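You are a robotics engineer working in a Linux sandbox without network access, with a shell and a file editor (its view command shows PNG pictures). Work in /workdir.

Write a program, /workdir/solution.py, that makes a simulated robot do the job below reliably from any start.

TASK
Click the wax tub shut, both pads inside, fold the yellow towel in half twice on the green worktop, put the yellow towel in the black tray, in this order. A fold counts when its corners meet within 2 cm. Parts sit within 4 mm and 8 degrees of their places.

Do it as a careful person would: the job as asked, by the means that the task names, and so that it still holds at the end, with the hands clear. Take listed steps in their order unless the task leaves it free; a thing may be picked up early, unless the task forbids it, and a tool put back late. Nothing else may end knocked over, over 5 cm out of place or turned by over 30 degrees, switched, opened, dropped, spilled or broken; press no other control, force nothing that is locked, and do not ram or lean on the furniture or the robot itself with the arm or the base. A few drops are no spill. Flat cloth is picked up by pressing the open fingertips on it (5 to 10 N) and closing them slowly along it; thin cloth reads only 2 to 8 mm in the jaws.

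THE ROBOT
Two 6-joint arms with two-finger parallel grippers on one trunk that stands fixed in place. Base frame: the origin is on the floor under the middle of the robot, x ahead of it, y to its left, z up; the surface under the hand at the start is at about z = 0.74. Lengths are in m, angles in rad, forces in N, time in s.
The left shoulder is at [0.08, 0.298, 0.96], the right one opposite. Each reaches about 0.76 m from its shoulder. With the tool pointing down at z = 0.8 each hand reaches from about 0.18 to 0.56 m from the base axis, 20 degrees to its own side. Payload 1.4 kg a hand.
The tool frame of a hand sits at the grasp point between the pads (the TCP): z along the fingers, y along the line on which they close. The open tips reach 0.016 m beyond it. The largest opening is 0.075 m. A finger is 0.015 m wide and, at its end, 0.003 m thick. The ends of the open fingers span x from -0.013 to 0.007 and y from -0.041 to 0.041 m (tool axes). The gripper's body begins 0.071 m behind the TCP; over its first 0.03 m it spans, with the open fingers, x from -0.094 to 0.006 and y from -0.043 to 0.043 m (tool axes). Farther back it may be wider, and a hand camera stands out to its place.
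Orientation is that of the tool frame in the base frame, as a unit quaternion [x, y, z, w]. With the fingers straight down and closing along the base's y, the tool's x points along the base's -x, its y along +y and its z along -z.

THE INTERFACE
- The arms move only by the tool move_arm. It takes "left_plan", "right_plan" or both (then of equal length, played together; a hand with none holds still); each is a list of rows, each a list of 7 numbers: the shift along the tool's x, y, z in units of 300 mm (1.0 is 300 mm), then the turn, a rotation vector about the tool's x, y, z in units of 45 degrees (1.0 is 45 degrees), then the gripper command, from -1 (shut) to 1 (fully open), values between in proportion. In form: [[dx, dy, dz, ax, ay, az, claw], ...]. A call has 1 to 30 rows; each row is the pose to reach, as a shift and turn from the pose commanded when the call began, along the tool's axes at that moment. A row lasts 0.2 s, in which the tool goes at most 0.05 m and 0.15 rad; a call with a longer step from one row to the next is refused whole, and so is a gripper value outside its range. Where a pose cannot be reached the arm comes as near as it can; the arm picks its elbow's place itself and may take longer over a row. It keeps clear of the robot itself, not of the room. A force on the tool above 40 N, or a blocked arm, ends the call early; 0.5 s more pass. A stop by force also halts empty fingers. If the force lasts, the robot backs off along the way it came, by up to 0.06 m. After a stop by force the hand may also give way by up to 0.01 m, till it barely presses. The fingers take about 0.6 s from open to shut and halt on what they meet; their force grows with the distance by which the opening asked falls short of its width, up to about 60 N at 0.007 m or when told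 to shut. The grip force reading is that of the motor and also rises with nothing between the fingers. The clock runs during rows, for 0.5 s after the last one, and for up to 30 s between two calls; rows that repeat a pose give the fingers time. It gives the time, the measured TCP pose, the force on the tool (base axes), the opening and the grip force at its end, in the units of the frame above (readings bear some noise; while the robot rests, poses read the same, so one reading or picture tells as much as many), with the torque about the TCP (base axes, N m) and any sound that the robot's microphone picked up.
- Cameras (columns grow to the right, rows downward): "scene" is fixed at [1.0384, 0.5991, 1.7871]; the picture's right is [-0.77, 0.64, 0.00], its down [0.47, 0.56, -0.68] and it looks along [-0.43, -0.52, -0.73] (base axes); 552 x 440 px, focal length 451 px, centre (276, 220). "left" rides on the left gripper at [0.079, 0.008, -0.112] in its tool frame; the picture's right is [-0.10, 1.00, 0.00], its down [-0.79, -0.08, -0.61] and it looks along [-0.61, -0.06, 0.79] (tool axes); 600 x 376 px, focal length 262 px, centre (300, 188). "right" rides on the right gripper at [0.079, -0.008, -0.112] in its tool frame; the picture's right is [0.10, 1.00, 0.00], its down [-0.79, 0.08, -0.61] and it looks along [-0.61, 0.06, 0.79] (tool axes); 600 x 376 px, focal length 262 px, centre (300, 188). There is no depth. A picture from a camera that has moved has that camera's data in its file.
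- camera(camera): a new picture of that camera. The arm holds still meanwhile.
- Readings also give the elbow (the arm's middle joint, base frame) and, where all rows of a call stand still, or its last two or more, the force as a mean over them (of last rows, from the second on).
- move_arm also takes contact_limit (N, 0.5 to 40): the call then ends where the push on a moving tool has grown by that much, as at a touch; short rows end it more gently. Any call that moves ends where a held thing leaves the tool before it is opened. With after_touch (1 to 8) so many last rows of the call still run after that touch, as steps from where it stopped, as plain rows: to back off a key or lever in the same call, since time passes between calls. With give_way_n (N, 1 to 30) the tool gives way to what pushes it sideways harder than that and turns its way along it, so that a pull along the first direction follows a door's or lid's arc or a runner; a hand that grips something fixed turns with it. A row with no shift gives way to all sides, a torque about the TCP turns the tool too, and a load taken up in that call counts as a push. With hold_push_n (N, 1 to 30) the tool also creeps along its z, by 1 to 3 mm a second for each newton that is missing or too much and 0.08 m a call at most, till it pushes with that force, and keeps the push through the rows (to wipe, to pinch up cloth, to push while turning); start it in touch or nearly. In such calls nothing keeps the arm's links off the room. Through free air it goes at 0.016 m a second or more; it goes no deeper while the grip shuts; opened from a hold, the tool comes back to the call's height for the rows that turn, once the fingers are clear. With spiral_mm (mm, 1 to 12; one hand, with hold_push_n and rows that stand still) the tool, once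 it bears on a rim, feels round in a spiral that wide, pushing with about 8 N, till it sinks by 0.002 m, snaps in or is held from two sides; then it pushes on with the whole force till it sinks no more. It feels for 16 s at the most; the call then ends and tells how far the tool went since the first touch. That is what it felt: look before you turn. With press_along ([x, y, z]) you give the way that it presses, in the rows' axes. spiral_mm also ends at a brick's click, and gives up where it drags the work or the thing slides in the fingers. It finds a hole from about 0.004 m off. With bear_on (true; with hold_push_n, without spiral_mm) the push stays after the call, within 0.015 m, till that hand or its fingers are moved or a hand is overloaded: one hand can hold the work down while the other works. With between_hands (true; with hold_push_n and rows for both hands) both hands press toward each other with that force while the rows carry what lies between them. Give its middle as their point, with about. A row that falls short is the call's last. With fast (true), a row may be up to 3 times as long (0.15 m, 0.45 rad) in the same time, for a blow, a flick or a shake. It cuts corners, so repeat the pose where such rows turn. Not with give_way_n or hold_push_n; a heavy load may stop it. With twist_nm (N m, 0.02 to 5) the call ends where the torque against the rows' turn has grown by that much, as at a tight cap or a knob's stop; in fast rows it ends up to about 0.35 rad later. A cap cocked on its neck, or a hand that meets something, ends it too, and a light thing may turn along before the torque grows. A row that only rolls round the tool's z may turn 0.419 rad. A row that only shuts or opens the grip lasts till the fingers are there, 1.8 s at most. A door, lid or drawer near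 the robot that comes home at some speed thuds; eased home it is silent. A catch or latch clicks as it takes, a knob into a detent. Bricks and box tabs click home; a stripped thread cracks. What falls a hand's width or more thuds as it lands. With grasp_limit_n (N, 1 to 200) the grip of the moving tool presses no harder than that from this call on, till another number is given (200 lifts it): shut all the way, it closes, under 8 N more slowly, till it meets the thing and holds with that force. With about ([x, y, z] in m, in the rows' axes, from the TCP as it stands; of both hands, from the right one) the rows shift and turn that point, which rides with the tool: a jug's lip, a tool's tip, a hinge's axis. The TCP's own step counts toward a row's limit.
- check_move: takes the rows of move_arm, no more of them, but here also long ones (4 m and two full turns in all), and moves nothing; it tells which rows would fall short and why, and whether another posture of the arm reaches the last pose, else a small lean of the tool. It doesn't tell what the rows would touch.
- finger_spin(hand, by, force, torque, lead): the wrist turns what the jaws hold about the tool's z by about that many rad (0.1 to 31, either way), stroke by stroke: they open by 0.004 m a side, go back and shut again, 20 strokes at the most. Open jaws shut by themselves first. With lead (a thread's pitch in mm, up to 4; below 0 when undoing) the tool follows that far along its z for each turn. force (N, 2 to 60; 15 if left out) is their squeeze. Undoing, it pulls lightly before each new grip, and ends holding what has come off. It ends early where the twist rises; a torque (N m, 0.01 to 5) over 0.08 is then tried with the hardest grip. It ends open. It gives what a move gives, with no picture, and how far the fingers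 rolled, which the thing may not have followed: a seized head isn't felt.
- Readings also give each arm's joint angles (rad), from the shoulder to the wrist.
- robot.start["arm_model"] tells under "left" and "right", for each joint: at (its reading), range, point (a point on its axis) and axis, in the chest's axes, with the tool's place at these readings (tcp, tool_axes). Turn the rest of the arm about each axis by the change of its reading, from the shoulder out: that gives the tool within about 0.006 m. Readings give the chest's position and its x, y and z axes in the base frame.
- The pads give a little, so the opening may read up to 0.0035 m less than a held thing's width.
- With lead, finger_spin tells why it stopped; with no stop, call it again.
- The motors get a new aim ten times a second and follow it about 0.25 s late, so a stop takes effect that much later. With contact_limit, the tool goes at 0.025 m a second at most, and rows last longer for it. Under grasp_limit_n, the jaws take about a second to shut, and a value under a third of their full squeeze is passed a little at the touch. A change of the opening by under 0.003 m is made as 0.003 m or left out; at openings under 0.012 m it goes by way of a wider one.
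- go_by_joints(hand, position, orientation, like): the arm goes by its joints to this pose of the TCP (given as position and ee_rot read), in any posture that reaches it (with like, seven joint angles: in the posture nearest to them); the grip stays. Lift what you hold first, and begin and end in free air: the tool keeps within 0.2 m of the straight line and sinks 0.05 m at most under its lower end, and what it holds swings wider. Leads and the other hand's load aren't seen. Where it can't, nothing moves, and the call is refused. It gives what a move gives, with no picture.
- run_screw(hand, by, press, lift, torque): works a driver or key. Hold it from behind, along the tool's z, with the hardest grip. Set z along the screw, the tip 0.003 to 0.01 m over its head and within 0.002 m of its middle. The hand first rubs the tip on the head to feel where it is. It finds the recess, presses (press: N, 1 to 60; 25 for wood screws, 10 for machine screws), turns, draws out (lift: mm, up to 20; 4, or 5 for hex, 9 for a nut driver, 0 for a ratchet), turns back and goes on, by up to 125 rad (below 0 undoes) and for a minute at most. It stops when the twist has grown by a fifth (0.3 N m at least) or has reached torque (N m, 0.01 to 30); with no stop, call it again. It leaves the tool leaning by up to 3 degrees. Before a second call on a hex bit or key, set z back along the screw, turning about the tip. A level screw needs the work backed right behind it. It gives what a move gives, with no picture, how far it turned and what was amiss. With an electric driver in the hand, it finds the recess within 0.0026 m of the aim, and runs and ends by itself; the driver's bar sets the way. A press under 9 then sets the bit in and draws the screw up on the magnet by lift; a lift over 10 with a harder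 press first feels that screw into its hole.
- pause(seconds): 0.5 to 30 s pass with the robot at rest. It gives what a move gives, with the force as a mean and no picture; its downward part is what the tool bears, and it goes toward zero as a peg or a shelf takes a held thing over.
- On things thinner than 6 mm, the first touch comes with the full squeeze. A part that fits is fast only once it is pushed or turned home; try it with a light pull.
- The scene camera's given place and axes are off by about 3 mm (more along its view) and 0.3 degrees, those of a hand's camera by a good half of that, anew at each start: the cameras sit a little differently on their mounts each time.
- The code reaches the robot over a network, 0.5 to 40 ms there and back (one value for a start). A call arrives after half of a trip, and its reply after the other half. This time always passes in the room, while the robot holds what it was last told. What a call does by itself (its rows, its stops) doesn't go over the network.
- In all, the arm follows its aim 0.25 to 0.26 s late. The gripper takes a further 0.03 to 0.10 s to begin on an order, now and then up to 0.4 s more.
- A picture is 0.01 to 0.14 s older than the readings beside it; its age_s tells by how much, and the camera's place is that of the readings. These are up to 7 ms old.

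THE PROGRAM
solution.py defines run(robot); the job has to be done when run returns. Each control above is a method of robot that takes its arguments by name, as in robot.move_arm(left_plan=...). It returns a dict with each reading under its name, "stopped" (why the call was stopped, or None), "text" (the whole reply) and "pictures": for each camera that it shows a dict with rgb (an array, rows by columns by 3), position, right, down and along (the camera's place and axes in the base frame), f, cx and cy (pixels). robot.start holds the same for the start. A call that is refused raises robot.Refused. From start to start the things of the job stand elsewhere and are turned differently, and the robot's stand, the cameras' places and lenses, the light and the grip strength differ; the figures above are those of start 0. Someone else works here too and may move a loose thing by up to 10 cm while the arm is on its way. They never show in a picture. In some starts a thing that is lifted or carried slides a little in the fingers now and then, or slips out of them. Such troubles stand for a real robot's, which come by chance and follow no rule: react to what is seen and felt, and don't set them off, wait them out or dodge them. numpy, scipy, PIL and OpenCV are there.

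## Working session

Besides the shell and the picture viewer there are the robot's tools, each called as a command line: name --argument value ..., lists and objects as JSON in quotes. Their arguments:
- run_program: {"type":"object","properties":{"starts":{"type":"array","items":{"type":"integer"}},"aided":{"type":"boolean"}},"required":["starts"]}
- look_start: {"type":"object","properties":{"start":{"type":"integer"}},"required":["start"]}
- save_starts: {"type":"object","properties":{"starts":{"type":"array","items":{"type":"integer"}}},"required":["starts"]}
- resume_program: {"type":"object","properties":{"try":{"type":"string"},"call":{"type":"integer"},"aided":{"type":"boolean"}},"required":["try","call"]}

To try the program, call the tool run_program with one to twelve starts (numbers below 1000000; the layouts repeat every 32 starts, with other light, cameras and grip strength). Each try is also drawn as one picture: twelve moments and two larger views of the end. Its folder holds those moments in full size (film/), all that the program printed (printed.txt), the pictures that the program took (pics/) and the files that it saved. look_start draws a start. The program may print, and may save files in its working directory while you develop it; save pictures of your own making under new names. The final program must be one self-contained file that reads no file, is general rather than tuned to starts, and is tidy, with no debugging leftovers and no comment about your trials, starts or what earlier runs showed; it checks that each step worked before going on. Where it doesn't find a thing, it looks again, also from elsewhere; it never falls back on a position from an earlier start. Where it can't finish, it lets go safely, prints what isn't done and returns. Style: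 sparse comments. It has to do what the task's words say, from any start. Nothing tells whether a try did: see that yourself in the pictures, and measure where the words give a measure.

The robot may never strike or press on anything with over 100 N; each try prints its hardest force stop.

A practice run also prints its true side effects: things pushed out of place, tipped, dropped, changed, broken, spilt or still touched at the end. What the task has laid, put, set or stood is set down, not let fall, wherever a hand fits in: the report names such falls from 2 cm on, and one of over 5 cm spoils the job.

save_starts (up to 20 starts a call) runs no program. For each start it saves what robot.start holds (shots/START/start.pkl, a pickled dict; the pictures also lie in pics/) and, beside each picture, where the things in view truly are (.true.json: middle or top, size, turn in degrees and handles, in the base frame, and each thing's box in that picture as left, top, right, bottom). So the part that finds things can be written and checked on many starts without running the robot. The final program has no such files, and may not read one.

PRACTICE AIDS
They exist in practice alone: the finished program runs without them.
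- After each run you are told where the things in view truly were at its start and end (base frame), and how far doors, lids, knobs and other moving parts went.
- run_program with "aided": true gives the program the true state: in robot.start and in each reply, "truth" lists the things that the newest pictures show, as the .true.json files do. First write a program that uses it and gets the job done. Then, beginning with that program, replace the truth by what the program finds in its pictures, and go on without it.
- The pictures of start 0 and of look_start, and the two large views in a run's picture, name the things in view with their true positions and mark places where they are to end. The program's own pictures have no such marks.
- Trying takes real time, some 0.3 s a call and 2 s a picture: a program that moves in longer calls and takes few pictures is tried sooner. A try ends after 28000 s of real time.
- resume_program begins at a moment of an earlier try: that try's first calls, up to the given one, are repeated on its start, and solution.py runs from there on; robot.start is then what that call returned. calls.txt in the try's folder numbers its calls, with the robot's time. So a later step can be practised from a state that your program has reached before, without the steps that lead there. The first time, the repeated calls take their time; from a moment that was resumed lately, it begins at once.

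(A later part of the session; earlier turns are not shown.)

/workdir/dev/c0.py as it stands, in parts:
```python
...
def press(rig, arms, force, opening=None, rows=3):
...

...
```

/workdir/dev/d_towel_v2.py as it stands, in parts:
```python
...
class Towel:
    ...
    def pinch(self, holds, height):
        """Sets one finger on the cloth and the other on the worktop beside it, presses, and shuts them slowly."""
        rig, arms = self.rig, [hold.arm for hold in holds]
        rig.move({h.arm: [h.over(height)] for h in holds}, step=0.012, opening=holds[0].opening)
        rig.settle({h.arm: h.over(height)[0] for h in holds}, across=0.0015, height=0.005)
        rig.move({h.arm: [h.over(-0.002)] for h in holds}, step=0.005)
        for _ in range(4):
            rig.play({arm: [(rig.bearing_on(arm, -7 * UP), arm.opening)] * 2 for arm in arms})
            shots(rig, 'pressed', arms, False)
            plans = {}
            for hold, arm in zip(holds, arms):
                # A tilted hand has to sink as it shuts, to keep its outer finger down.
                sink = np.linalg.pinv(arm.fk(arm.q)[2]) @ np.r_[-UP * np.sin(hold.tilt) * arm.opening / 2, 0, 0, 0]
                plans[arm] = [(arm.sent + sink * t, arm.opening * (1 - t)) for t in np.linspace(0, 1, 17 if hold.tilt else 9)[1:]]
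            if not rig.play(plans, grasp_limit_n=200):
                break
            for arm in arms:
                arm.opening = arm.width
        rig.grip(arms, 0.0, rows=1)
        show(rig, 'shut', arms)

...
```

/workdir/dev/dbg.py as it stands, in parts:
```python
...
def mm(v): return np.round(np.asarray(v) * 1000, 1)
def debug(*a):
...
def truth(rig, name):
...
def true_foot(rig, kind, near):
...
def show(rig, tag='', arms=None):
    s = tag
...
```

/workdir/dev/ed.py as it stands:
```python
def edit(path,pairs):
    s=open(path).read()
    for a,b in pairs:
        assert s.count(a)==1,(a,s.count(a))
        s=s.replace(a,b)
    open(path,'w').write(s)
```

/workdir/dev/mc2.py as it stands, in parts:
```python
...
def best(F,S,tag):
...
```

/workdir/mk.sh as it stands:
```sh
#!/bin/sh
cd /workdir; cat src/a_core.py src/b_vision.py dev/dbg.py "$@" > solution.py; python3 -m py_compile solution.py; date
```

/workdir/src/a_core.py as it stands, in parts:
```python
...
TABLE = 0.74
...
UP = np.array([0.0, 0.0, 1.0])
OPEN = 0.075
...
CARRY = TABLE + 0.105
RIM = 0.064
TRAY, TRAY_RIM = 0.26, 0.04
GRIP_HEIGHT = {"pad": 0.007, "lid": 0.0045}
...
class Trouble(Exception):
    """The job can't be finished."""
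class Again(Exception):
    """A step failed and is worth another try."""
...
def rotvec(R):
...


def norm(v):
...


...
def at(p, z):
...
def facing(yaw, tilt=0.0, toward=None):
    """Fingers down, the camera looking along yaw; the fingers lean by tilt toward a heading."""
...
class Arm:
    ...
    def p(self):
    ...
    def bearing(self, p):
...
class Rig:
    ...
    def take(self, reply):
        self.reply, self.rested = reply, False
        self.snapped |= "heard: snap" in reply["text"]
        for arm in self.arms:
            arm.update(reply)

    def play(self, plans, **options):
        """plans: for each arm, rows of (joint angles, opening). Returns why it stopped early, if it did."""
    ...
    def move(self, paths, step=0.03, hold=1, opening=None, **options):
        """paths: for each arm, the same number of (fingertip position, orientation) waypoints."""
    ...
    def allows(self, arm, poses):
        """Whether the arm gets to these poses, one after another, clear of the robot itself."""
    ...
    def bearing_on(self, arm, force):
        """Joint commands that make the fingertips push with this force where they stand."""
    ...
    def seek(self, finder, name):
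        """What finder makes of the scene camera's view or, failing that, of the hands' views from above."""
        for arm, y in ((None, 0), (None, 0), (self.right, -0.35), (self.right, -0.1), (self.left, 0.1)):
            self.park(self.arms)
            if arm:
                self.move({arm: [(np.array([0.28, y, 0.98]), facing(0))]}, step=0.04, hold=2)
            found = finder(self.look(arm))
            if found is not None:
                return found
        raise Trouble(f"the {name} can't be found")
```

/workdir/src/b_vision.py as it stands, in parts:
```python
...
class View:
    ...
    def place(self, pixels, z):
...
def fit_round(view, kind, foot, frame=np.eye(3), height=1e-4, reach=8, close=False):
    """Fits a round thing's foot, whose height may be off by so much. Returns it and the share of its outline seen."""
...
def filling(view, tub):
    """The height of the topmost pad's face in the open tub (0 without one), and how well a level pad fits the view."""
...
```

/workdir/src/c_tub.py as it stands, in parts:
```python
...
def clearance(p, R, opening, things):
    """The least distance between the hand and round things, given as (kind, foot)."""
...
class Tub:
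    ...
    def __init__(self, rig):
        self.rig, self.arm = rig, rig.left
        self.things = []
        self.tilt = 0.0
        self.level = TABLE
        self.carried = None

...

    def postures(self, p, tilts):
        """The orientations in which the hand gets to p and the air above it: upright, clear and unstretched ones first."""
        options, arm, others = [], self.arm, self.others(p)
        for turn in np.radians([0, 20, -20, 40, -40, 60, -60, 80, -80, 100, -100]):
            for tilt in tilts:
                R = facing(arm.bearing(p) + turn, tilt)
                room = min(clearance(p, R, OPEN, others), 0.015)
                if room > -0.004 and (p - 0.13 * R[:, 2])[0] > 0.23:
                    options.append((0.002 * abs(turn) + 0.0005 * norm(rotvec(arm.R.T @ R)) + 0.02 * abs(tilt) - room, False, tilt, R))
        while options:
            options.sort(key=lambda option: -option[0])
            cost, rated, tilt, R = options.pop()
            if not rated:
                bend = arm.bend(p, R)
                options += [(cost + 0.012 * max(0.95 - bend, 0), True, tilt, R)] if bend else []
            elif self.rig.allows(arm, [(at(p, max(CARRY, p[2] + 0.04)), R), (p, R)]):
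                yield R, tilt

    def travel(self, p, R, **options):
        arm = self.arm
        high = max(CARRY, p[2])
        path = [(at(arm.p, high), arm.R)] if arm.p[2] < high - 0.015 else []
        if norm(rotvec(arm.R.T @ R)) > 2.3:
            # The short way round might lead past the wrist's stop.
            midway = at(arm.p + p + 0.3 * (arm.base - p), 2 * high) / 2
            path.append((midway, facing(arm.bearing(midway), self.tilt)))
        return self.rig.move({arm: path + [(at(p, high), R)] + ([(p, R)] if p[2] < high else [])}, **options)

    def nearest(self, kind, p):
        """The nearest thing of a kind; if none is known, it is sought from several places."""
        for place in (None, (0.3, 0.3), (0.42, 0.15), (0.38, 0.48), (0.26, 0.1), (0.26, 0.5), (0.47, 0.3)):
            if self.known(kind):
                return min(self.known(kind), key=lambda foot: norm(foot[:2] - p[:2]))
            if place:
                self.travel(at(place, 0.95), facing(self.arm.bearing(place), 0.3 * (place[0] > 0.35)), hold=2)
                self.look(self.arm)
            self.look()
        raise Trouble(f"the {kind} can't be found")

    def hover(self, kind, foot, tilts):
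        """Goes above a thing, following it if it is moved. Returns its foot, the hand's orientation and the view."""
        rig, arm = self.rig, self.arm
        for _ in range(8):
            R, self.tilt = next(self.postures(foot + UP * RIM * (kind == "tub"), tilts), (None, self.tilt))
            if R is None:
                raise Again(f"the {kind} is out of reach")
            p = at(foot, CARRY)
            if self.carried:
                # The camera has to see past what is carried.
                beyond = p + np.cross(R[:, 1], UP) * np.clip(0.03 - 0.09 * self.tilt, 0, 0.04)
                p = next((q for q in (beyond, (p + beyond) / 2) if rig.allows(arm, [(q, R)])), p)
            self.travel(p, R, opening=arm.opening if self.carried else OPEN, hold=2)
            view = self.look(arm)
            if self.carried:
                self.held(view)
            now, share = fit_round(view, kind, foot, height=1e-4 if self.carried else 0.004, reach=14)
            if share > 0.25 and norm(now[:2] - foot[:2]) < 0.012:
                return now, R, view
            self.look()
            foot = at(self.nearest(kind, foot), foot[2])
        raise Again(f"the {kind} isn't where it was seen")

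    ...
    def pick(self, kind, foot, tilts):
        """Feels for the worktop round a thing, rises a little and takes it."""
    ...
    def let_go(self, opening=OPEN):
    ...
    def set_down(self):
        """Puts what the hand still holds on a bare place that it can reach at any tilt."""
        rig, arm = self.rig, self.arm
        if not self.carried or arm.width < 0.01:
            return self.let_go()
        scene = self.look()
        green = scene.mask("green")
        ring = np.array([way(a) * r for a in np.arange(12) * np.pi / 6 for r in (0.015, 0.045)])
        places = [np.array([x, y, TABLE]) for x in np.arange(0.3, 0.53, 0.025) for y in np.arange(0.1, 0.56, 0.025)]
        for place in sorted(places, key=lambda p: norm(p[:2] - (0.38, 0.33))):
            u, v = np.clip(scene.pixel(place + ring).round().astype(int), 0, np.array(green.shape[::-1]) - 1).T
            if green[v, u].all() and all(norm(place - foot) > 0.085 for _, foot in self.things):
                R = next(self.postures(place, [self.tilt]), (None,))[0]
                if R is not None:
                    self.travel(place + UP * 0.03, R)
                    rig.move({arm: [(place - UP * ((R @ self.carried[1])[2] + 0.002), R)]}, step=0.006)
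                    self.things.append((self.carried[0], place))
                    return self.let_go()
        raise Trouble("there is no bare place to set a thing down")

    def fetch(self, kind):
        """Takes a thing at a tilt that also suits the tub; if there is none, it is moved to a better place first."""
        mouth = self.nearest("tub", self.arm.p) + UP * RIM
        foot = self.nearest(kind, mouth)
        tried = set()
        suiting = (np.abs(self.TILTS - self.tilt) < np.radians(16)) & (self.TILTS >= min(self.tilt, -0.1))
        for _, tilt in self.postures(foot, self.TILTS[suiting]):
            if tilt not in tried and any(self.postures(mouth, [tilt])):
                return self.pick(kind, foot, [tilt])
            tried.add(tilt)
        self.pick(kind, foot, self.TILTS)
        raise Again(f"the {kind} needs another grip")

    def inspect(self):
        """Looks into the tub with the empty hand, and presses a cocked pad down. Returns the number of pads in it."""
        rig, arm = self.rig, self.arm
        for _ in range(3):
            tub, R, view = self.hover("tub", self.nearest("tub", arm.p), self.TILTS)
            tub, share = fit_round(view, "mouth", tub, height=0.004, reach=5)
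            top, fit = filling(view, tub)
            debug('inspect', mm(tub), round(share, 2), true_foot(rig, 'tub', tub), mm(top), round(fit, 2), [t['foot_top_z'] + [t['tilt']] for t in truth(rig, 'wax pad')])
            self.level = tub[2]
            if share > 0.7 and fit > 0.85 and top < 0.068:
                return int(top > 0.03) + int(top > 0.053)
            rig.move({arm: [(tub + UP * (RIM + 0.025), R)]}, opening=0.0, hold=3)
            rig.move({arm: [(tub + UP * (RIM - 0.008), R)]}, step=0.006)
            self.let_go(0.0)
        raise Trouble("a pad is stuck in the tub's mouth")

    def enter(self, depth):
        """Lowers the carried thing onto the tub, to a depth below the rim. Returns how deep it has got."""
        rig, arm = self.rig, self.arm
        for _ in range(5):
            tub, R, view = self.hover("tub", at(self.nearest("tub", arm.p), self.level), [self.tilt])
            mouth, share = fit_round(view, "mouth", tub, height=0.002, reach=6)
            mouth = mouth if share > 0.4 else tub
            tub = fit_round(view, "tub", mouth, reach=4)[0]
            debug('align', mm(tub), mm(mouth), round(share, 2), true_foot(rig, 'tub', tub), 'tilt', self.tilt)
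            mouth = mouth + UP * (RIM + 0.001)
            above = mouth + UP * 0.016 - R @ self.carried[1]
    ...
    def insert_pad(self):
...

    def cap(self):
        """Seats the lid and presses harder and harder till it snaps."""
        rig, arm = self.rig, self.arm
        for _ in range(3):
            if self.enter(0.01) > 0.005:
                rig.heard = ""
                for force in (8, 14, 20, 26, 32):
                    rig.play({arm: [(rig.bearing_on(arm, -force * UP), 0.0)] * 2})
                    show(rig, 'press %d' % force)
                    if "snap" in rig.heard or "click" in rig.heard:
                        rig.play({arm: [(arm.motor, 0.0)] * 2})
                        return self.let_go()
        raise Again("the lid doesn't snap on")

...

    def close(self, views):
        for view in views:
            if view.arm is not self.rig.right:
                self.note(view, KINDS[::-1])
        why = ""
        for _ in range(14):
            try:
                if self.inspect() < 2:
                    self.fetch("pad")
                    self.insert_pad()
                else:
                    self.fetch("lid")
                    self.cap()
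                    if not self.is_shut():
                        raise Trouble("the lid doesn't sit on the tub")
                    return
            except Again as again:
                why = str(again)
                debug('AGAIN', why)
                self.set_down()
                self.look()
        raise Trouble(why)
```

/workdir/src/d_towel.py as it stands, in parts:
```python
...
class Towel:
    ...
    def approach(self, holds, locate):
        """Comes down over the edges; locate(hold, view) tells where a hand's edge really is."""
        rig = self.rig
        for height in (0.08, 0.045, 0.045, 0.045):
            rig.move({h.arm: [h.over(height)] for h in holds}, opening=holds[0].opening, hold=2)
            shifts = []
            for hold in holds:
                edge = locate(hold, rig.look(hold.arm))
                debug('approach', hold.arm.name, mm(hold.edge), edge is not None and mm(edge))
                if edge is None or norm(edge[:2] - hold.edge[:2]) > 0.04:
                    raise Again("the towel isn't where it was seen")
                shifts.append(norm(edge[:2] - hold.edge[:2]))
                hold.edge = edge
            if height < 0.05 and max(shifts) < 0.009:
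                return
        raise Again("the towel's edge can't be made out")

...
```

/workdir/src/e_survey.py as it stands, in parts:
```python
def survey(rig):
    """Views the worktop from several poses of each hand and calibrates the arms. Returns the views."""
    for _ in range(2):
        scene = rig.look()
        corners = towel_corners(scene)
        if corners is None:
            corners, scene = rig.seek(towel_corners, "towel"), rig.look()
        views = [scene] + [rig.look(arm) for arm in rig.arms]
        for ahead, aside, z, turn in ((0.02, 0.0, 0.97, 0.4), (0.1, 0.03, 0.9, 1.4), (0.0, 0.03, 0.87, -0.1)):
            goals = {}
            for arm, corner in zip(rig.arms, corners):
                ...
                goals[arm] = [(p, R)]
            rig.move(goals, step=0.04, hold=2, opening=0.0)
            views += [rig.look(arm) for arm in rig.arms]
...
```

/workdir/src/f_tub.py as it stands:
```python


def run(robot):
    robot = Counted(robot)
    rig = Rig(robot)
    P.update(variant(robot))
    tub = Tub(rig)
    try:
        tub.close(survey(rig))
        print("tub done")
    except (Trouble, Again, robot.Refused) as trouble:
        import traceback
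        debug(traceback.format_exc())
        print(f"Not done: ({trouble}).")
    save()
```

```bash
cd /workdir && python3 - <<'E'
exec(open('dev/ed.py').read())
edit('src/a_core.py',[("""        self.snapped |= "heard: snap" in reply["text"]
""","""        self.snapped |= "snap" in str(reply.get("heard"))
""")])
T=open('src/c_tub.py').read()
def between(a,b): i=T.index(a); return T[i:T.index(b,i)]
edit('src/c_tub.py',[
(between("    def postures(","    def travel("),'''    def posture(self, p, tilts):
        """The cost, tilt and orientation of the best way to hold the hand at p and above it: upright, clear and unstretched."""
        options, arm, others = [], self.arm, self.others(p)
        above = at(p, max(CARRY, p[2] + 0.04))
        for turn in np.radians([0, 20, -20, 40, -40, 60, -60, 80, -80, 100, -100]):
            for tilt in tilts:
                R = facing(arm.bearing(p) + turn, tilt)
                room = min(clearance(p, R, OPEN, others), 0.015)
                if room > -0.004 and (p - 0.13 * R[:, 2])[0] > 0.23:
                    cost = 0.002 * abs(turn) + 0.0005 * norm(rotvec(arm.R.T @ R)) + 0.02 * abs(tilt) - room
                    options.append((cost, tilt, R, False))
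        while options:
            options.sort(key=lambda option: -option[0])
            cost, tilt, R, rated = options.pop()
            if not rated:
                bend = arm.bend(above, R)
                options += [(cost + 0.035 * max(0.95 - bend, 0), tilt, R, True)] if bend else []
            elif self.rig.allows(arm, [(above, R), (p, R)]):
                return cost, tilt, R
        return None

'''),
("""            R, self.tilt = next(self.postures(foot + UP * RIM * (kind == "tub"), tilts), (None, self.tilt))
            if R is None:
                raise Again(f"the {kind} is out of reach")
""","""            best = self.posture(foot + UP * RIM * (kind == "tub"), tilts)
            if not best:
                raise Again(f"the {kind} is out of reach")
            _, self.tilt, R = best
"""),
("opening=arm.opening if self.carried else OPEN, hold=2)","opening=arm.opening if self.carried else OPEN)"),
("0.3 * (place[0] > 0.35)), hold=2)","0.3 * (place[0] > 0.35)))"),
("""        if not self.carried or arm.width < 0.01:
""","""        if not self.carried or arm.width < 0.01 or rig.snapped:
"""),
("""                R = next(self.postures(place, [self.tilt]), (None,))[0]
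                if R is not None:
                    self.travel""","""                best = self.posture(place, [self.tilt])
                if best:
                    R = best[2]
                    self.travel"""),
(between("        tried = set()","        self.pick(kind, foot, self.TILTS)"),'''        options = []
        for tilt in self.TILTS[(np.abs(self.TILTS - self.tilt) < np.radians(16)) & (self.TILTS >= min(self.tilt, -0.1))]:
            both = [self.posture(p, [tilt]) for p in (foot, mouth)]
            if all(both):
                options.append((both[0][0] + both[1][0], tilt))
        if options:
            return self.pick(kind, foot, [min(options)[1]])
'''),
(between("    def inspect(","    def enter("),'''    def inspect(self):
        """Looks at the tub with the empty hand and presses down what isn't home. Returns how many of its three parts are."""
        rig, arm = self.rig, self.arm
        for pressed in range(4):
            tub, R, view = self.hover("tub", self.nearest("tub", arm.p), self.TILTS)
            lid, share = fit_round(view, "lid", at(tub, self.level + LID_SEAT), height=0.004, reach=12, close=True)
            lidded = self.pads == 2 and share > 0.6
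            debug('shut', mm(lid - at(tub, self.level)), round(share, 2), true_foot(self.rig, 'lid', tub))
            if lidded and (rig.snapped or pressed) and abs(lid[2] - self.level - LID_SEAT) < 0.006:
                return 3
            if not lidded:
                tub, share = fit_round(view, "mouth", tub, height=0.004, reach=5)
                top, fit = filling(view, tub)
                debug('inspect', mm(tub), round(share, 2), true_foot(rig, 'tub', tub), mm(top), round(fit, 2), [t['foot_top_z'] + [t['tilt']] for t in truth(rig, 'wax pad')])
                if share > (0.5 if pressed or top < 0.053 else 0.7) and fit > 0.85 and top < 0.068:
                    self.level, self.pads = tub[2], int(top > 0.03) + int(top > 0.053)
                    return self.pads
            top = at(lid if lidded else tub, self.level + RIM)
            rig.move({arm: [(top + UP * 0.025, R)]}, opening=0.0, hold=3)
            rig.move({arm: [(top - UP * 0.008 * (not lidded), R)]}, step=0.006)
            if lidded:
                self.press()
            self.let_go(0.0)
        raise Trouble("something is stuck in the tub's mouth")

'''),
(between("    def cap(","    def close("),'''    def press(self):
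        """Presses harder and harder till the lid snaps."""
        rig, arm = self.rig, self.arm
        for force in (8, 14, 20, 26, 32):
            if not rig.snapped:
                rig.play({arm: [(rig.bearing_on(arm, -force * UP), 0.0)] * 2})
                show(rig, 'press %d' % force)
        rig.play({arm: [(arm.motor, 0.0)] * 2})

    def cap(self):
        for _ in range(3):
            if self.enter(0.01) > 0.005:
                self.press()
            if self.rig.snapped:
                return self.let_go()
        raise Again("the lid doesn't snap on")

'''),
(between("                if self.inspect() < 2:","            except Again as again:"),'''                parts = self.inspect()
                if parts == 3:
                    return
                self.rig.snapped = False
                if parts < 2:
                    self.fetch("pad")
                    self.insert_pad()
                else:
                    self.fetch("lid")
                    self.cap()
'''),
("""        self.level = TABLE
""","""        self.level, self.pads = TABLE, 0
"""),
])
edit('src/a_core.py',[("RIM = 0.064\n","RIM, LID_SEAT = 0.064, 0.052\n")])
edit('src/e_survey.py',[("step=0.04, hold=2, opening=0.0","step=0.04, opening=0.0")])
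edit('src/a_core.py',[("facing(0))]}, step=0.04, hold=2)","facing(0))]}, step=0.04)")])
edit('src/d_towel.py',[("opening=holds[0].opening, hold=2)","opening=holds[0].opening)")])
E
grep -n "heard\|postures\|is_shut\|hold=2" src/[a-e]*.py; ./mk.sh src/c_tub.py src/d_towel.py src/e_survey.py src/f_tub.py
cat > dev/ts.py <<'E'
import sys,glob,re,numpy as np
np.set_printoptions(precision=0,suppress=True,linewidth=200)
num=lambda s: np.array(s.split(),float)
for d in sorted(sum([glob.glob('/workdir/runs/%s_*'%a) for a in sys.argv[1].split(',')],[])):
    T=open(d+'/debug.txt').read(); T=T.split('MARK first')[0]
    E=np.array([num(a)-num(b) for a,b in re.findall(r'held \w+ \[(.*?)\] \S+ \[.*?\] TRUE \[(.*?)\]',T)])
    ins=re.findall(r'inspect \[.*?\] (\S+) TRUE.*?tilt \d+ (\S+) (\S+)',T)
    ent=re.findall(r'entered.*\n(?:.*TEXT.*\n)?.*held (\w)\w+ .*TRUE \[(.*?)\] tilt (\d+)',T)
    tubs=[num(x) for x in re.findall(r'align2 .*TRUE \[(.*?)\]',T)]
    tl=re.findall(r'align .* tilt (\S+)\n',T)
    print(d.split('start')[1],'lag %.0f'%(np.linalg.norm(E-np.median(E,0),axis=1).max() if len(E) else -1),'ins',' '.join('/'.join(x) for x in ins),'| ent',' '.join('%s%.0f/%s'%(k,num(p)[2]-804,t) for k,p,t in ent),'| tilt',' '.join('%.0f'%np.degrees(float(x)) for x in tl),'| press',(re.findall(r'press (\d+)',T) or ['-'])[-1],'shut',re.findall(r'shut \[.*? (\S+?) *\] (\S+)',T)[-1:],[x[:32] for x in re.findall(r'(?:AGAIN|STOP|CAMTEXT) (.*)',T)] or '')
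E
```

```text
src/a_core.py:185:        self.snapped |= "snap" in str(reply.get("heard"))
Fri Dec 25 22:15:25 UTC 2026
```

run_program --starts '[1016,1018,1020,1022,211,216,346,348,350,352,353,354]' --aided true

```text
start 1016: the program ran to its end; ended at 331 s after 299 calls; force stops 0; side effects: none; picture: runs/113_start1016/film.png
truly, at the start (base frame, m): wax tub middle [0.499, 0.211, 0.772], turned -107.0 degrees; wax pad middle [0.4, 0.306, 0.748], turned -57.0 degrees; wax pad middle [0.279, 0.285, 0.748], turned 52.0 degrees; tub lid middle [0.35, 0.464, 0.747], turned 10.0 degrees; yellow towel middle [0.448, -0.032, 0.744], its own corners [[0.251, 0.113, 0.744], [0.293, -0.227, 0.743], [0.647, -0.186, 0.745], [0.601, 0.167, 0.744]], 98% lying open; green worktop top [0.552, -0.05, 0.74], turned -90.0 degrees; black tray top [0.41, -0.4, 0.744], turned -90.0 degrees; red tray middle [0.31, 0.86, 0.753], turned -90.0 degrees
truly, at the end (base frame, m): wax tub middle [0.502, 0.211, 0.772], turned -102.0 degrees; tub lid middle [0.502, 0.211, 0.799], turned -39.0 degrees; yellow towel middle [0.448, -0.032, 0.744], its own corners [[0.251, 0.113, 0.744], [0.293, -0.227, 0.743], [0.647, -0.186, 0.745], [0.601, 0.167, 0.744]], 98% lying open; green worktop top [0.552, -0.05, 0.74], turned -90.0 degrees; black tray top [0.41, -0.4, 0.744], turned -90.0 degrees; black tray middle [0.41, -0.4, 0.76], turned -90.0 degrees
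tub done

start 1018: the program ran to its end; ended at 161 s after 146 calls; force stops 0; side effects: none; picture: runs/113_start1018/film.png
truly, at the start (base frame, m): wax tub middle [0.566, 0.531, 0.772], turned 18.0 degrees; wax pad middle [0.428, 0.481, 0.748], turned -167.0 degrees; wax pad middle [0.462, 0.326, 0.748], turned 41.0 degrees; tub lid middle [0.33, 0.576, 0.747], turned -132.0 degrees; yellow towel middle [0.452, 0.058, 0.744], its own corners [[0.254, 0.202, 0.744], [0.298, -0.138, 0.743], [0.652, -0.095, 0.745], [0.604, 0.258, 0.744]], 98% lying open; green worktop top [0.552, 0.05, 0.74], turned -90.0 degrees; black tray top [0.41, -0.3, 0.744], turned -90.0 degrees; black tray middle [0.41, -0.3, 0.76], turned -90.0 degrees
truly, at the end (base frame, m): wax tub middle [0.567, 0.533, 0.772], turned 19.0 degrees; tub lid middle [0.567, 0.533, 0.799], turned -154.0 degrees; yellow towel middle [0.452, 0.058, 0.744], its own corners [[0.254, 0.202, 0.744], [0.298, -0.138, 0.743], [0.652, -0.095, 0.745], [0.604, 0.258, 0.744]], 98% lying open; green worktop top [0.552, 0.05, 0.74], turned -90.0 degrees; black tray top [0.41, -0.3, 0.744], turned -90.0 degrees; black tray middle [0.41, -0.3, 0.76], turned -90.0 degrees
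tub done

start 1020: the program ran to its end; ended at 184 s after 176 calls; force stops 0; side effects: none; picture: runs/113_start1020/film.png
truly, at the start (base frame, m): wax tub middle [0.417, 0.42, 0.772], turned 35.0 degrees; wax pad middle [0.484, 0.191, 0.748], turned 110.0 degrees; wax pad middle [0.418, 0.279, 0.748], turned -163.0 degrees; tub lid middle [0.345, 0.186, 0.747], turned -46.0 degrees; yellow towel middle [0.435, -0.071, 0.744], its own corners [[0.223, 0.053, 0.744], [0.301, -0.281, 0.743], [0.649, -0.204, 0.745], [0.566, 0.142, 0.744]], 98% lying open; green worktop top [0.552, -0.1, 0.74], turned -90.0 degrees; black tray top [0.41, -0.45, 0.744], turned -90.0 degrees; red tray middle [0.31, 0.81, 0.753], turned -90.0 degrees
truly, at the end (base frame, m): wax tub middle [0.417, 0.421, 0.772], turned 35.0 degrees; tub lid middle [0.417, 0.421, 0.799], turned -6.0 degrees; yellow towel middle [0.435, -0.071, 0.744], its own corners [[0.223, 0.053, 0.744], [0.301, -0.281, 0.743], [0.649, -0.204, 0.745], [0.566, 0.142, 0.744]], 98% lying open; green worktop top [0.552, -0.1, 0.74], turned -90.0 degrees; black tray top [0.41, -0.45, 0.744], turned -90.0 degrees; black tray middle [0.41, -0.45, 0.76], turned -90.0 degrees; folded gray t-shirt middle [0.596, 0.828, 0.749], turned -91.0 degrees
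tub done

start 1022: the program ran to its end; ended at 140 s after 130 calls; force stops 0; side effects: none; picture: runs/113_start1022/film.png
truly, at the start (base frame, m): wax tub middle [0.39, 0.443, 0.772], turned 144.0 degrees; wax pad middle [0.443, 0.243, 0.748], turned -154.0 degrees; wax pad middle [0.509, 0.465, 0.748], turned -168.0 degrees; tub lid middle [0.354, 0.268, 0.747], turned 89.0 degrees; yellow towel middle [0.463, 0.004, 0.744], its own corners [[0.264, 0.147, 0.744], [0.31, -0.193, 0.743], [0.664, -0.148, 0.745], [0.614, 0.204, 0.744]], 98% lying open; green worktop top [0.552, 0.0, 0.74], turned -90.0 degrees; black tray top [0.41, -0.35, 0.744], turned -90.0 degrees; black tray middle [0.41, -0.35, 0.76], turned -90.0 degrees
truly, at the end (base frame, m): wax tub middle [0.389, 0.442, 0.772], turned 145.0 degrees; tub lid middle [0.389, 0.442, 0.799], turned 122.0 degrees; yellow towel middle [0.463, 0.004, 0.744], its own corners [[0.264, 0.147, 0.744], [0.31, -0.193, 0.743], [0.664, -0.148, 0.745], [0.614, 0.204, 0.744]], 98% lying open; green worktop top [0.552, 0.0, 0.74], turned -90.0 degrees; black tray top [0.41, -0.35, 0.744], turned -90.0 degrees; black tray middle [0.41, -0.35, 0.76], turned -90.0 degrees
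tub done

start 211: the program ran to its end; ended at 311 s after 328 calls; force stops 0; side effects: none; picture: runs/113_start211/film.png
truly, at the start (base frame, m): wax tub middle [0.488, 0.405, 0.772], turned 141.0 degrees; wax pad middle [0.659, 0.239, 0.748], turned 0.0 degrees; wax pad middle [0.575, 0.167, 0.748], turned 83.0 degrees; tub lid middle [0.394, 0.114, 0.747], turned 21.0 degrees; yellow towel middle [0.594, -0.083, 0.744], its own corners [[0.394, 0.059, 0.744], [0.442, -0.281, 0.743], [0.796, -0.234, 0.745], [0.744, 0.118, 0.744]], 98% lying open; green worktop top [0.652, -0.1, 0.74], turned -90.0 degrees; black tray top [0.51, -0.45, 0.744], turned -90.0 degrees
truly, at the end (base frame, m): wax tub middle [0.484, 0.404, 0.772], turned 141.0 degrees; tub lid middle [0.484, 0.404, 0.799], turned 64.0 degrees; yellow towel middle [0.594, -0.083, 0.744], its own corners [[0.394, 0.059, 0.744], [0.442, -0.281, 0.743], [0.796, -0.234, 0.745], [0.744, 0.118, 0.744]], 98% lying open; green worktop top [0.652, -0.1, 0.74], turned -90.0 degrees; black tray top [0.51, -0.45, 0.744], turned -90.0 degrees; black tray middle [0.51, -0.45, 0.76], turned -90.0 degrees; red tray middle [0.41, 0.81, 0.753], turned -90.0 degrees
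tub done

start 216: the program ran to its end; ended at 160 s after 175 calls; force stops 0; side effects: none; picture: runs/113_start216/film.png
truly, at the start (base frame, m): wax tub middle [0.499, 0.211, 0.772], turned -107.0 degrees; wax pad middle [0.4, 0.306, 0.748], turned -57.0 degrees; wax pad middle [0.279, 0.285, 0.748], turned 52.0 degrees; tub lid middle [0.35, 0.464, 0.747], turned 10.0 degrees; yellow towel middle [0.448, -0.032, 0.744], its own corners [[0.251, 0.113, 0.744], [0.293, -0.227, 0.743], [0.647, -0.186, 0.745], [0.601, 0.167, 0.744]], 98% lying open; green worktop top [0.552, -0.05, 0.74], turned -90.0 degrees; black tray top [0.41, -0.4, 0.744], turned -90.0 degrees
truly, at the end (base frame, m): wax tub middle [0.498, 0.211, 0.772], turned -107.0 degrees; tub lid middle [0.498, 0.211, 0.799], turned -36.0 degrees; yellow towel middle [0.448, -0.032, 0.744], its own corners [[0.251, 0.113, 0.744], [0.293, -0.227, 0.743], [0.647, -0.186, 0.745], [0.601, 0.167, 0.744]], 98% lying open; green worktop top [0.552, -0.05, 0.74], turned -90.0 degrees; black tray top [0.41, -0.4, 0.744], turned -90.0 degrees; black tray middle [0.41, -0.4, 0.76], turned -90.0 degrees
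tub done

start 346: the program ran to its end; ended at 143 s after 131 calls; force stops 0; side effects: none; picture: runs/113_start346/film.png
truly, at the start (base frame, m): wax tub middle [0.566, 0.531, 0.772], turned 18.0 degrees; wax pad middle [0.428, 0.481, 0.748], turned -167.0 degrees; wax pad middle [0.462, 0.326, 0.748], turned 41.0 degrees; tub lid middle [0.33, 0.576, 0.747], turned -132.0 degrees; yellow towel middle [0.452, 0.058, 0.744], its own corners [[0.254, 0.202, 0.744], [0.298, -0.138, 0.743], [0.652, -0.095, 0.745], [0.604, 0.258, 0.744]], 98% lying open; green worktop top [0.552, 0.05, 0.74], turned -90.0 degrees; black tray top [0.41, -0.3, 0.744], turned -90.0 degrees; black tray middle [0.41, -0.3, 0.76], turned -90.0 degrees
truly, at the end (base frame, m): wax tub middle [0.564, 0.531, 0.772], turned 19.0 degrees; tub lid middle [0.564, 0.531, 0.799], turned -153.0 degrees; yellow towel middle [0.452, 0.058, 0.744], its own corners [[0.254, 0.202, 0.744], [0.298, -0.138, 0.743], [0.652, -0.095, 0.745], [0.604, 0.258, 0.744]], 98% lying open; green worktop top [0.552, 0.05, 0.74], turned -90.0 degrees; black tray top [0.41, -0.3, 0.744], turned -90.0 degrees; black tray middle [0.41, -0.3, 0.76], turned -90.0 degrees
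tub done

start 348: the program ran to its end; ended at 142 s after 136 calls; force stops 0; side effects: none; picture: runs/113_start348/film.png
truly, at the start (base frame, m): wax tub middle [0.417, 0.42, 0.772], turned 35.0 degrees; wax pad middle [0.484, 0.191, 0.748], turned 110.0 degrees; wax pad middle [0.418, 0.279, 0.748], turned -163.0 degrees; tub lid middle [0.345, 0.186, 0.747], turned -46.0 degrees; yellow towel middle [0.435, -0.071, 0.744], its own corners [[0.223, 0.053, 0.744], [0.301, -0.281, 0.743], [0.649, -0.204, 0.745], [0.566, 0.142, 0.744]], 98% lying open; green worktop top [0.552, -0.1, 0.74], turned -90.0 degrees; black tray top [0.41, -0.45, 0.744], turned -90.0 degrees
truly, at the end (base frame, m): wax tub middle [0.362, 0.425, 0.772], turned 37.0 degrees; tub lid middle [0.362, 0.425, 0.799], turned -2.0 degrees; yellow towel middle [0.435, -0.071, 0.744], its own corners [[0.223, 0.053, 0.744], [0.301, -0.281, 0.743], [0.649, -0.204, 0.745], [0.566, 0.142, 0.744]], 98% lying open; green worktop top [0.552, -0.1, 0.74], turned -90.0 degrees; black tray top [0.41, -0.45, 0.744], turned -90.0 degrees; black tray middle [0.41, -0.45, 0.76], turned -90.0 degrees; red tray middle [0.31, 0.81, 0.753], turned -90.0 degrees
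tub done

start 350: the program ran to its end; ended at 138 s after 130 calls; force stops 0; side effects: none; picture: runs/113_start350/film.png
truly, at the start (base frame, m): wax tub middle [0.39, 0.443, 0.772], turned 144.0 degrees; wax pad middle [0.443, 0.243, 0.748], turned -154.0 degrees; wax pad middle [0.509, 0.465, 0.748], turned -168.0 degrees; tub lid middle [0.354, 0.268, 0.747], turned 89.0 degrees; yellow towel middle [0.463, 0.004, 0.744], its own corners [[0.264, 0.147, 0.744], [0.31, -0.193, 0.743], [0.664, -0.148, 0.745], [0.614, 0.204, 0.744]], 98% lying open; green worktop top [0.552, 0.0, 0.74], turned -90.0 degrees; black tray top [0.41, -0.35, 0.744], turned -90.0 degrees; black tray middle [0.41, -0.35, 0.76], turned -90.0 degrees
truly, at the end (base frame, m): wax tub middle [0.388, 0.442, 0.772], turned 144.0 degrees; tub lid middle [0.388, 0.442, 0.799], turned 119.0 degrees; yellow towel middle [0.463, 0.004, 0.744], its own corners [[0.264, 0.147, 0.744], [0.31, -0.193, 0.743], [0.664, -0.148, 0.745], [0.614, 0.204, 0.744]], 98% lying open; green worktop top [0.552, 0.0, 0.74], turned -90.0 degrees; black tray top [0.41, -0.35, 0.744], turned -90.0 degrees; black tray middle [0.41, -0.35, 0.76], turned -90.0 degrees
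tub done

start 352: the program ran to its end; ended at 149 s after 131 calls; force stops 0; side effects: none; picture: runs/113_start352/film.png
truly, at the start (base frame, m): wax tub middle [0.521, 0.421, 0.772], turned -122.0 degrees; wax pad middle [0.546, 0.19, 0.748], turned -23.0 degrees; wax pad middle [0.328, 0.356, 0.748], turned 1.0 degrees; tub lid middle [0.442, 0.222, 0.747], turned 128.0 degrees; yellow towel middle [0.498, -0.047, 0.744], its own corners [[0.304, 0.104, 0.744], [0.338, -0.238, 0.743], [0.693, -0.206, 0.745], [0.656, 0.147, 0.744]], 97% lying open; green worktop top [0.602, -0.05, 0.74], turned -90.0 degrees; black tray top [0.46, -0.4, 0.744], turned -90.0 degrees
truly, at the end (base frame, m): wax tub middle [0.524, 0.422, 0.772], turned -124.0 degrees; tub lid middle [0.524, 0.422, 0.799], turned 55.0 degrees; yellow towel middle [0.498, -0.047, 0.744], its own corners [[0.304, 0.104, 0.744], [0.338, -0.238, 0.743], [0.693, -0.206, 0.745], [0.656, 0.147, 0.744]], 97% lying open; green worktop top [0.602, -0.05, 0.74], turned -90.0 degrees; black tray top [0.46, -0.4, 0.744], turned -90.0 degrees; black tray middle [0.46, -0.4, 0.76], turned -90.0 degrees
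tub done

start 353: the program ran to its end; ended at 141 s after 132 calls; force stops 0; side effects: none; picture: runs/113_start353/film.png
truly, at the start (base frame, m): wax tub middle [0.474, 0.49, 0.772], turned -164.0 degrees; wax pad middle [0.36, 0.364, 0.748], turned -97.0 degrees; wax pad middle [0.516, 0.244, 0.748], turned 112.0 degrees; tub lid middle [0.497, 0.383, 0.747], turned -170.0 degrees; yellow towel middle [0.548, 0.026, 0.744], its own corners [[0.344, 0.162, 0.744], [0.402, -0.176, 0.743], [0.754, -0.119, 0.745], [0.692, 0.231, 0.744]], 98% lying open; green worktop top [0.652, 0.0, 0.74], turned -90.0 degrees; black tray top [0.51, -0.35, 0.744], turned -90.0 degrees
truly, at the end (base frame, m): wax tub middle [0.476, 0.492, 0.772], turned -164.0 degrees; tub lid middle [0.476, 0.492, 0.799], turned -176.0 degrees; yellow towel middle [0.548, 0.026, 0.744], its own corners [[0.344, 0.162, 0.744], [0.402, -0.176, 0.743], [0.754, -0.119, 0.745], [0.692, 0.231, 0.744]], 98% lying open; green worktop top [0.652, 0.0, 0.74], turned -90.0 degrees; black tray top [0.51, -0.35, 0.744], turned -90.0 degrees; black tray middle [0.51, -0.35, 0.76], turned -90.0 degrees
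tub done

start 354: the program ran to its end; ended at 205 s after 188 calls; force stops 0; side effects: none; picture: runs/113_start354/film.png
truly, at the start (base frame, m): wax tub middle [0.426, 0.425, 0.772], turned 135.0 degrees; wax pad middle [0.539, 0.415, 0.748], turned 43.0 degrees; wax pad middle [0.638, 0.208, 0.748], turned -52.0 degrees; tub lid middle [0.418, 0.275, 0.747], turned 55.0 degrees; yellow towel middle [0.516, -0.048, 0.744], its own corners [[0.322, 0.102, 0.744], [0.357, -0.24, 0.743], [0.712, -0.206, 0.745], [0.673, 0.147, 0.744]], 98% lying open; green worktop top [0.602, -0.05, 0.74], turned -90.0 degrees; black tray top [0.46, -0.4, 0.744], turned -90.0 degrees; red tray middle [0.36, 0.86, 0.753], turned -90.0 degrees
truly, at the end (base frame, m): wax tub middle [0.425, 0.425, 0.772], turned 134.0 degrees; tub lid middle [0.425, 0.425, 0.799], turned 76.0 degrees; yellow towel middle [0.516, -0.048, 0.744], its own corners [[0.322, 0.102, 0.744], [0.357, -0.24, 0.743], [0.712, -0.206, 0.745], [0.673, 0.147, 0.744]], 98% lying open; green worktop top [0.602, -0.05, 0.74], turned -90.0 degrees; black tray top [0.46, -0.4, 0.744], turned -90.0 degrees; black tray middle [0.46, -0.4, 0.76], turned -90.0 degrees
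tub done
```

```bash
cd /workdir && python3 dev/ts.py 113; echo; grep -v "pick \|floor\|settled" runs/113_start1016/debug.txt | cut -c1-150 | sed -n 3,50p
```

```text
1016 lag 24 ins 0.94/0.0/1.0 0.98/45.0/0.95 0.95/65.0/0.98 0.93/65.0/0.98 0.93/65.0/0.98 | ent p-4/2 p-5/1 l-3/3 l-4/4 l-14/8 | tilt 0 0 0 0 0 | press 8 shut [('51.6', '0.97')] ['the lid has slipped', 'the lid has slipped']
1018 lag 5 ins 0.82/0.0/1.0 0.56/45.0/0.94 0.6/65.0/0.84 0.65/63.0/0.98 | ent p-4/1 p1/0 l-11/1 | tilt 25 25 25 | press 14 shut [('48.3', '1.0')] 
1020 lag 3 ins 0.96/0.0/1.0 0.97/0.0/1.0 0.99/47.0/0.95 0.94/63.0/0.97 | ent p-3/1 p-5/2 l-1/1 l-11/1 | tilt 0 0 0 0 | press 14 shut [('51.6', '0.98')] ['stopped in row 6 (left hand): th', 'the pad has slipped']
1022 lag 3 ins 0.94/0.0/1.0 0.98/47.0/0.94 0.93/63.0/0.97 | ent p-1/1 p-6/2 l-8/0 | tilt 0 0 0 | press 14 shut [('53.2', '0.93')] 
211 lag 31 ins 0.99/0.0/1.0 0.99/0.0/1.0 0.98/47.0/0.95 0.98/47.0/0.94 0.97/63.0/0.97 | ent p-5/2 p-7/2 p-35/0 l-11/1 | tilt 0 15 0 0 | press 8 shut [('52.3', '0.95')] ['the pad needs another grip', 'the pad has slipped', "the tub isn't where it was seen", "the tub isn't where it was seen"]
216 lag 9 ins 0.99/0.0/1.0 0.99/49.0/0.95 0.99/65.0/0.97 | ent p-3/1 p-1/1 l-2/2 | tilt 0 0 0 0 0 0 0 | press 20 shut [('51.2', '0.98')] 
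346 lag 4 ins 0.77/0.0/1.0 0.98/43.0/0.97 0.92/61.0/0.97 | ent p-1/1 p-2/3 l-11/1 | tilt 25 25 25 | press 14 shut [('51.3', '1.01')] 
348 lag 3 ins 0.99/0.0/1.0 0.99/47.0/0.95 0.99/63.0/0.97 | ent p-3/0 p-6/3 l-8/1 | tilt 0 0 0 | press 14 shut [('51.9', '0.97')] 
350 lag 4 ins 0.94/0.0/1.0 0.99/49.0/0.94 0.99/65.0/0.97 | ent p-2/0 p-5/2 l-10/2 | tilt 0 0 0 | press 14 shut [('52.7', '0.98')] 
352 lag 7 ins 0.99/0.0/1.0 0.86/45.0/0.95 0.96/65.0/0.97 | ent p-2/0 p-4/1 l-12/1 | tilt 0 15 0 | press - shut [('50.7', '0.97')] 
353 lag 3 ins 0.85/0.0/1.0 1.0/45.0/0.95 1.0/65.0/0.97 | ent p-5/0 p-3/1 l-11/0 | tilt 0 5 0 | press 8 shut [('53.7', '0.97')] 
354 lag 6 ins 0.99/0.0/1.0 0.99/47.0/0.94 0.99/45.0/0.94 0.99/65.0/0.98 | ent p-3/3 p-4/1 l-2/2 l-11/1 | tilt 0 0 0 0 | press 14 shut [('52.', '0.94')] ['the pad needs another grip']

  20.9 shut [-5.6  4.6 41.2] 0.25 TRUE [350. 464. 740.] tilt 0
  20.9 inspect [500.4 210.9 736.3] 0.94 TRUE [499. 211. 740.] tilt 0 0.0 1.0 [[0.74, 0.756, 0], [0.74, 0.756, 0]]
  38.5 held pad [395.8 306.6 759. ] 0.83 [-1.4  0.3  6. ] TRUE [398. 305. 762.] tilt 0
  42.3 held pad [525.7 203.7 836.9] 0.74 [-1.4  0.5  5.8] TRUE [519. 204. 839.] tilt 1
  42.3 align [505.1 211.  738.6] [505.1 211.  738.6] 0.73 TRUE [499. 211. 740.] tilt 0 tilt 0.0
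  45.0 held pad [501.3 212.3 811.7] 0.8 [-1.2  0.4  5.4] TRUE [499. 212. 816.] tilt 1
  45.0 align2 [501.4 210.9 738.6] 0.58 TRUE [499. 211. 740.] tilt 0
  49.6 entered | l tip [499.3 210.6 803.7] F [ 5.2 -1.6  2.9] w 44.6 g 22
  50.9 held pad [500.5 210.8 798. ] 0.81 [-1.4  0.6  5.7] TRUE [497. 210. 800.] tilt 2
  55.4 shut [-3.8  3.4 42.9] 0.24 TRUE [350. 464. 740.] tilt 0
  55.4 inspect [502.2 210.9 737.8] 0.98 TRUE [499. 211. 740.] tilt 0 45.0 0.95 [[0.769, 0.785, 0], [0.74, 0.756, 0]]
  66.7 TEXT ["left hand out of reach, approached as far as the arm can: row 4 (row 4: the arm would meet the robot's body; short by 0.004 m and 0.0 ra
  81.1 held pad [272.9 287.5 756.8] 0.8 [3.8 0.3 6.9] TRUE [276. 285. 757.] tilt 3
  85.5 held pad [513.6 208.3 830.4] 0.77 [4.2 0.6 6.8] TRUE [510. 208. 833.] tilt 3
  85.5 align [502.9 210.1 737.2] [502.6 210.5 737.2] 0.64 TRUE [499. 211. 740.] tilt 0 tilt 0.0
  88.2 held pad [498.2 211.6 806.2] 0.79 [4.2 0.7 6.5] TRUE [496. 211. 809.] tilt 4
  88.2 align2 [501.6 210.7 737.2] 0.57 TRUE [499. 211. 740.] tilt 0
 103.0 entered | l tip [501.9 209.2 802. ] F [2.  0.2 3.7] w 44.6 g 22
 104.2 held pad [495.9 211.1 797.2] 0.84 [6.6 0.7 4.2] TRUE [497. 210. 799.] tilt 1
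 109.0 shut [-7.1  2.3 49.2] 0.2 TRUE [350. 464. 740.] tilt 0
 109.0 inspect [497.4 211.6 736.3] 0.95 TRUE [496. 211. 740.] tilt 0 65.0 0.98 [[0.769, 0.785, 0], [0.785, 0.801, 0]]
 132.5 held lid [344.4 466.  755. ] 0.88 [-0.9  0.3  2.2] TRUE [346. 464. 757.] tilt 1
 137.3 held lid [520.9 203.1 835.2] 0.77 [-1.   0.7  2.4] TRUE [516. 201. 837.] tilt 2
 137.3 align [500.4 213.3 737.3] [500.3 213.2 737.3] 0.66 TRUE [496. 211. 740.] tilt 0 tilt 0.0
 140.2 held lid [495.  214.2 809.4] 0.85 [-1.2  0.7  2.5] TRUE [493. 213. 813.] tilt 2
 140.2 align2 [496.3 212.5 737.3] 0.33 TRUE [496. 211. 740.] tilt 0
 169.0 entered | l tip [488.  213.6 799. ] F [-2.5  1.2 11.5] w 58.4 g 40
 170.3 held lid [489.6 214.2 797.1] 0.77 [-0.8  1.   1.9] TRUE [488. 213. 801.] tilt 3
 171.3 press 8 | l tip [485.9 213.7 794.9] F [ 2.5 -0.2 14.3] w 58.4 g 41
 172.2 press 14 | l tip [483.4 214.2 790.5] F [ 1.  -0.1 16.8] w 58.4 g 41
 173.1 press 20 | l tip [480.7 214.8 786.6] F [ 1.8  0.  24.4] w 58.4 g 42
 174.1 press 26 | l tip [479.5 214.7 784.2] F [ 2.5 -0.1 29.9] w 58.4 g 41
 175.0 press 32 | l tip [476.5 215.2 777.5] F [ 2.1 -0.8 33.5] w 58.4 g 41
 179.3 held lid [526.9 206.4 842.4] 0.55 [-1.9  0.6 -3.9] TRUE [522. 206. 825.] tilt 26
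 179.3 held lid [525.5 206.9 847.1] 0.52 [-0.5  0.8 -8.6] TRUE [522. 206. 825.] tilt 26
 179.3 AGAIN the lid has slipped
 190.4 shut [-6.3  1.  48.9] 0.19 TRUE [373. 328. 740.] tilt 0
 190.4 inspect [499.4 212.4 736.1] 0.93 TRUE [497. 211. 740.] tilt 0 65.0 0.98 [[0.785, 0.801, 0]]
 214.7 held lid [366.4 329.5 755.2] 0.85 [-9.6  0.2  2.6] TRUE [369. 328. 757.] tilt 1
 218.8 held lid [533.2 201.  835.4] 0.71 [-11.1   0.4   2.9] TRUE [527. 200. 837.] tilt 1
 218.8 align [502.5 212.2 737.1] [502.5 212.1 737.1] 0.76 TRUE [497. 211. 740.] tilt 0 tilt 0.0
 221.7 held lid [499.4 212.3 812.1] 0.77 [-11.4   0.3   3.3] TRUE [497. 212. 816.] tilt 1
 221.7 align2 [498.  211.  737.1] 0.46 TRUE [497. 211. 740.] tilt 0
 247.7 entered | l tip [482.  215.7 797.9] F [-0.3  0.3 10.7] w 58.1 g 40
 248.9 held lid [494.1 213.8 795.7] 0.71 [-11.8   0.5   3.2] TRUE [492. 213. 800.] tilt 4
 249.9 press 8 | l tip [480.3 215.7 796.1] F [ 1.8  0.7 14.2] w 58.1 g 40
 250.9 press 14 | l tip [476.6 214.9 790.7] F [ 1.1  0.8 15.7] w 58.1 g 42
 251.8 press 20 | l tip [474.  215.3 786.4] F [ 1.3  1.4 23.7] w 58.1 g 41
```

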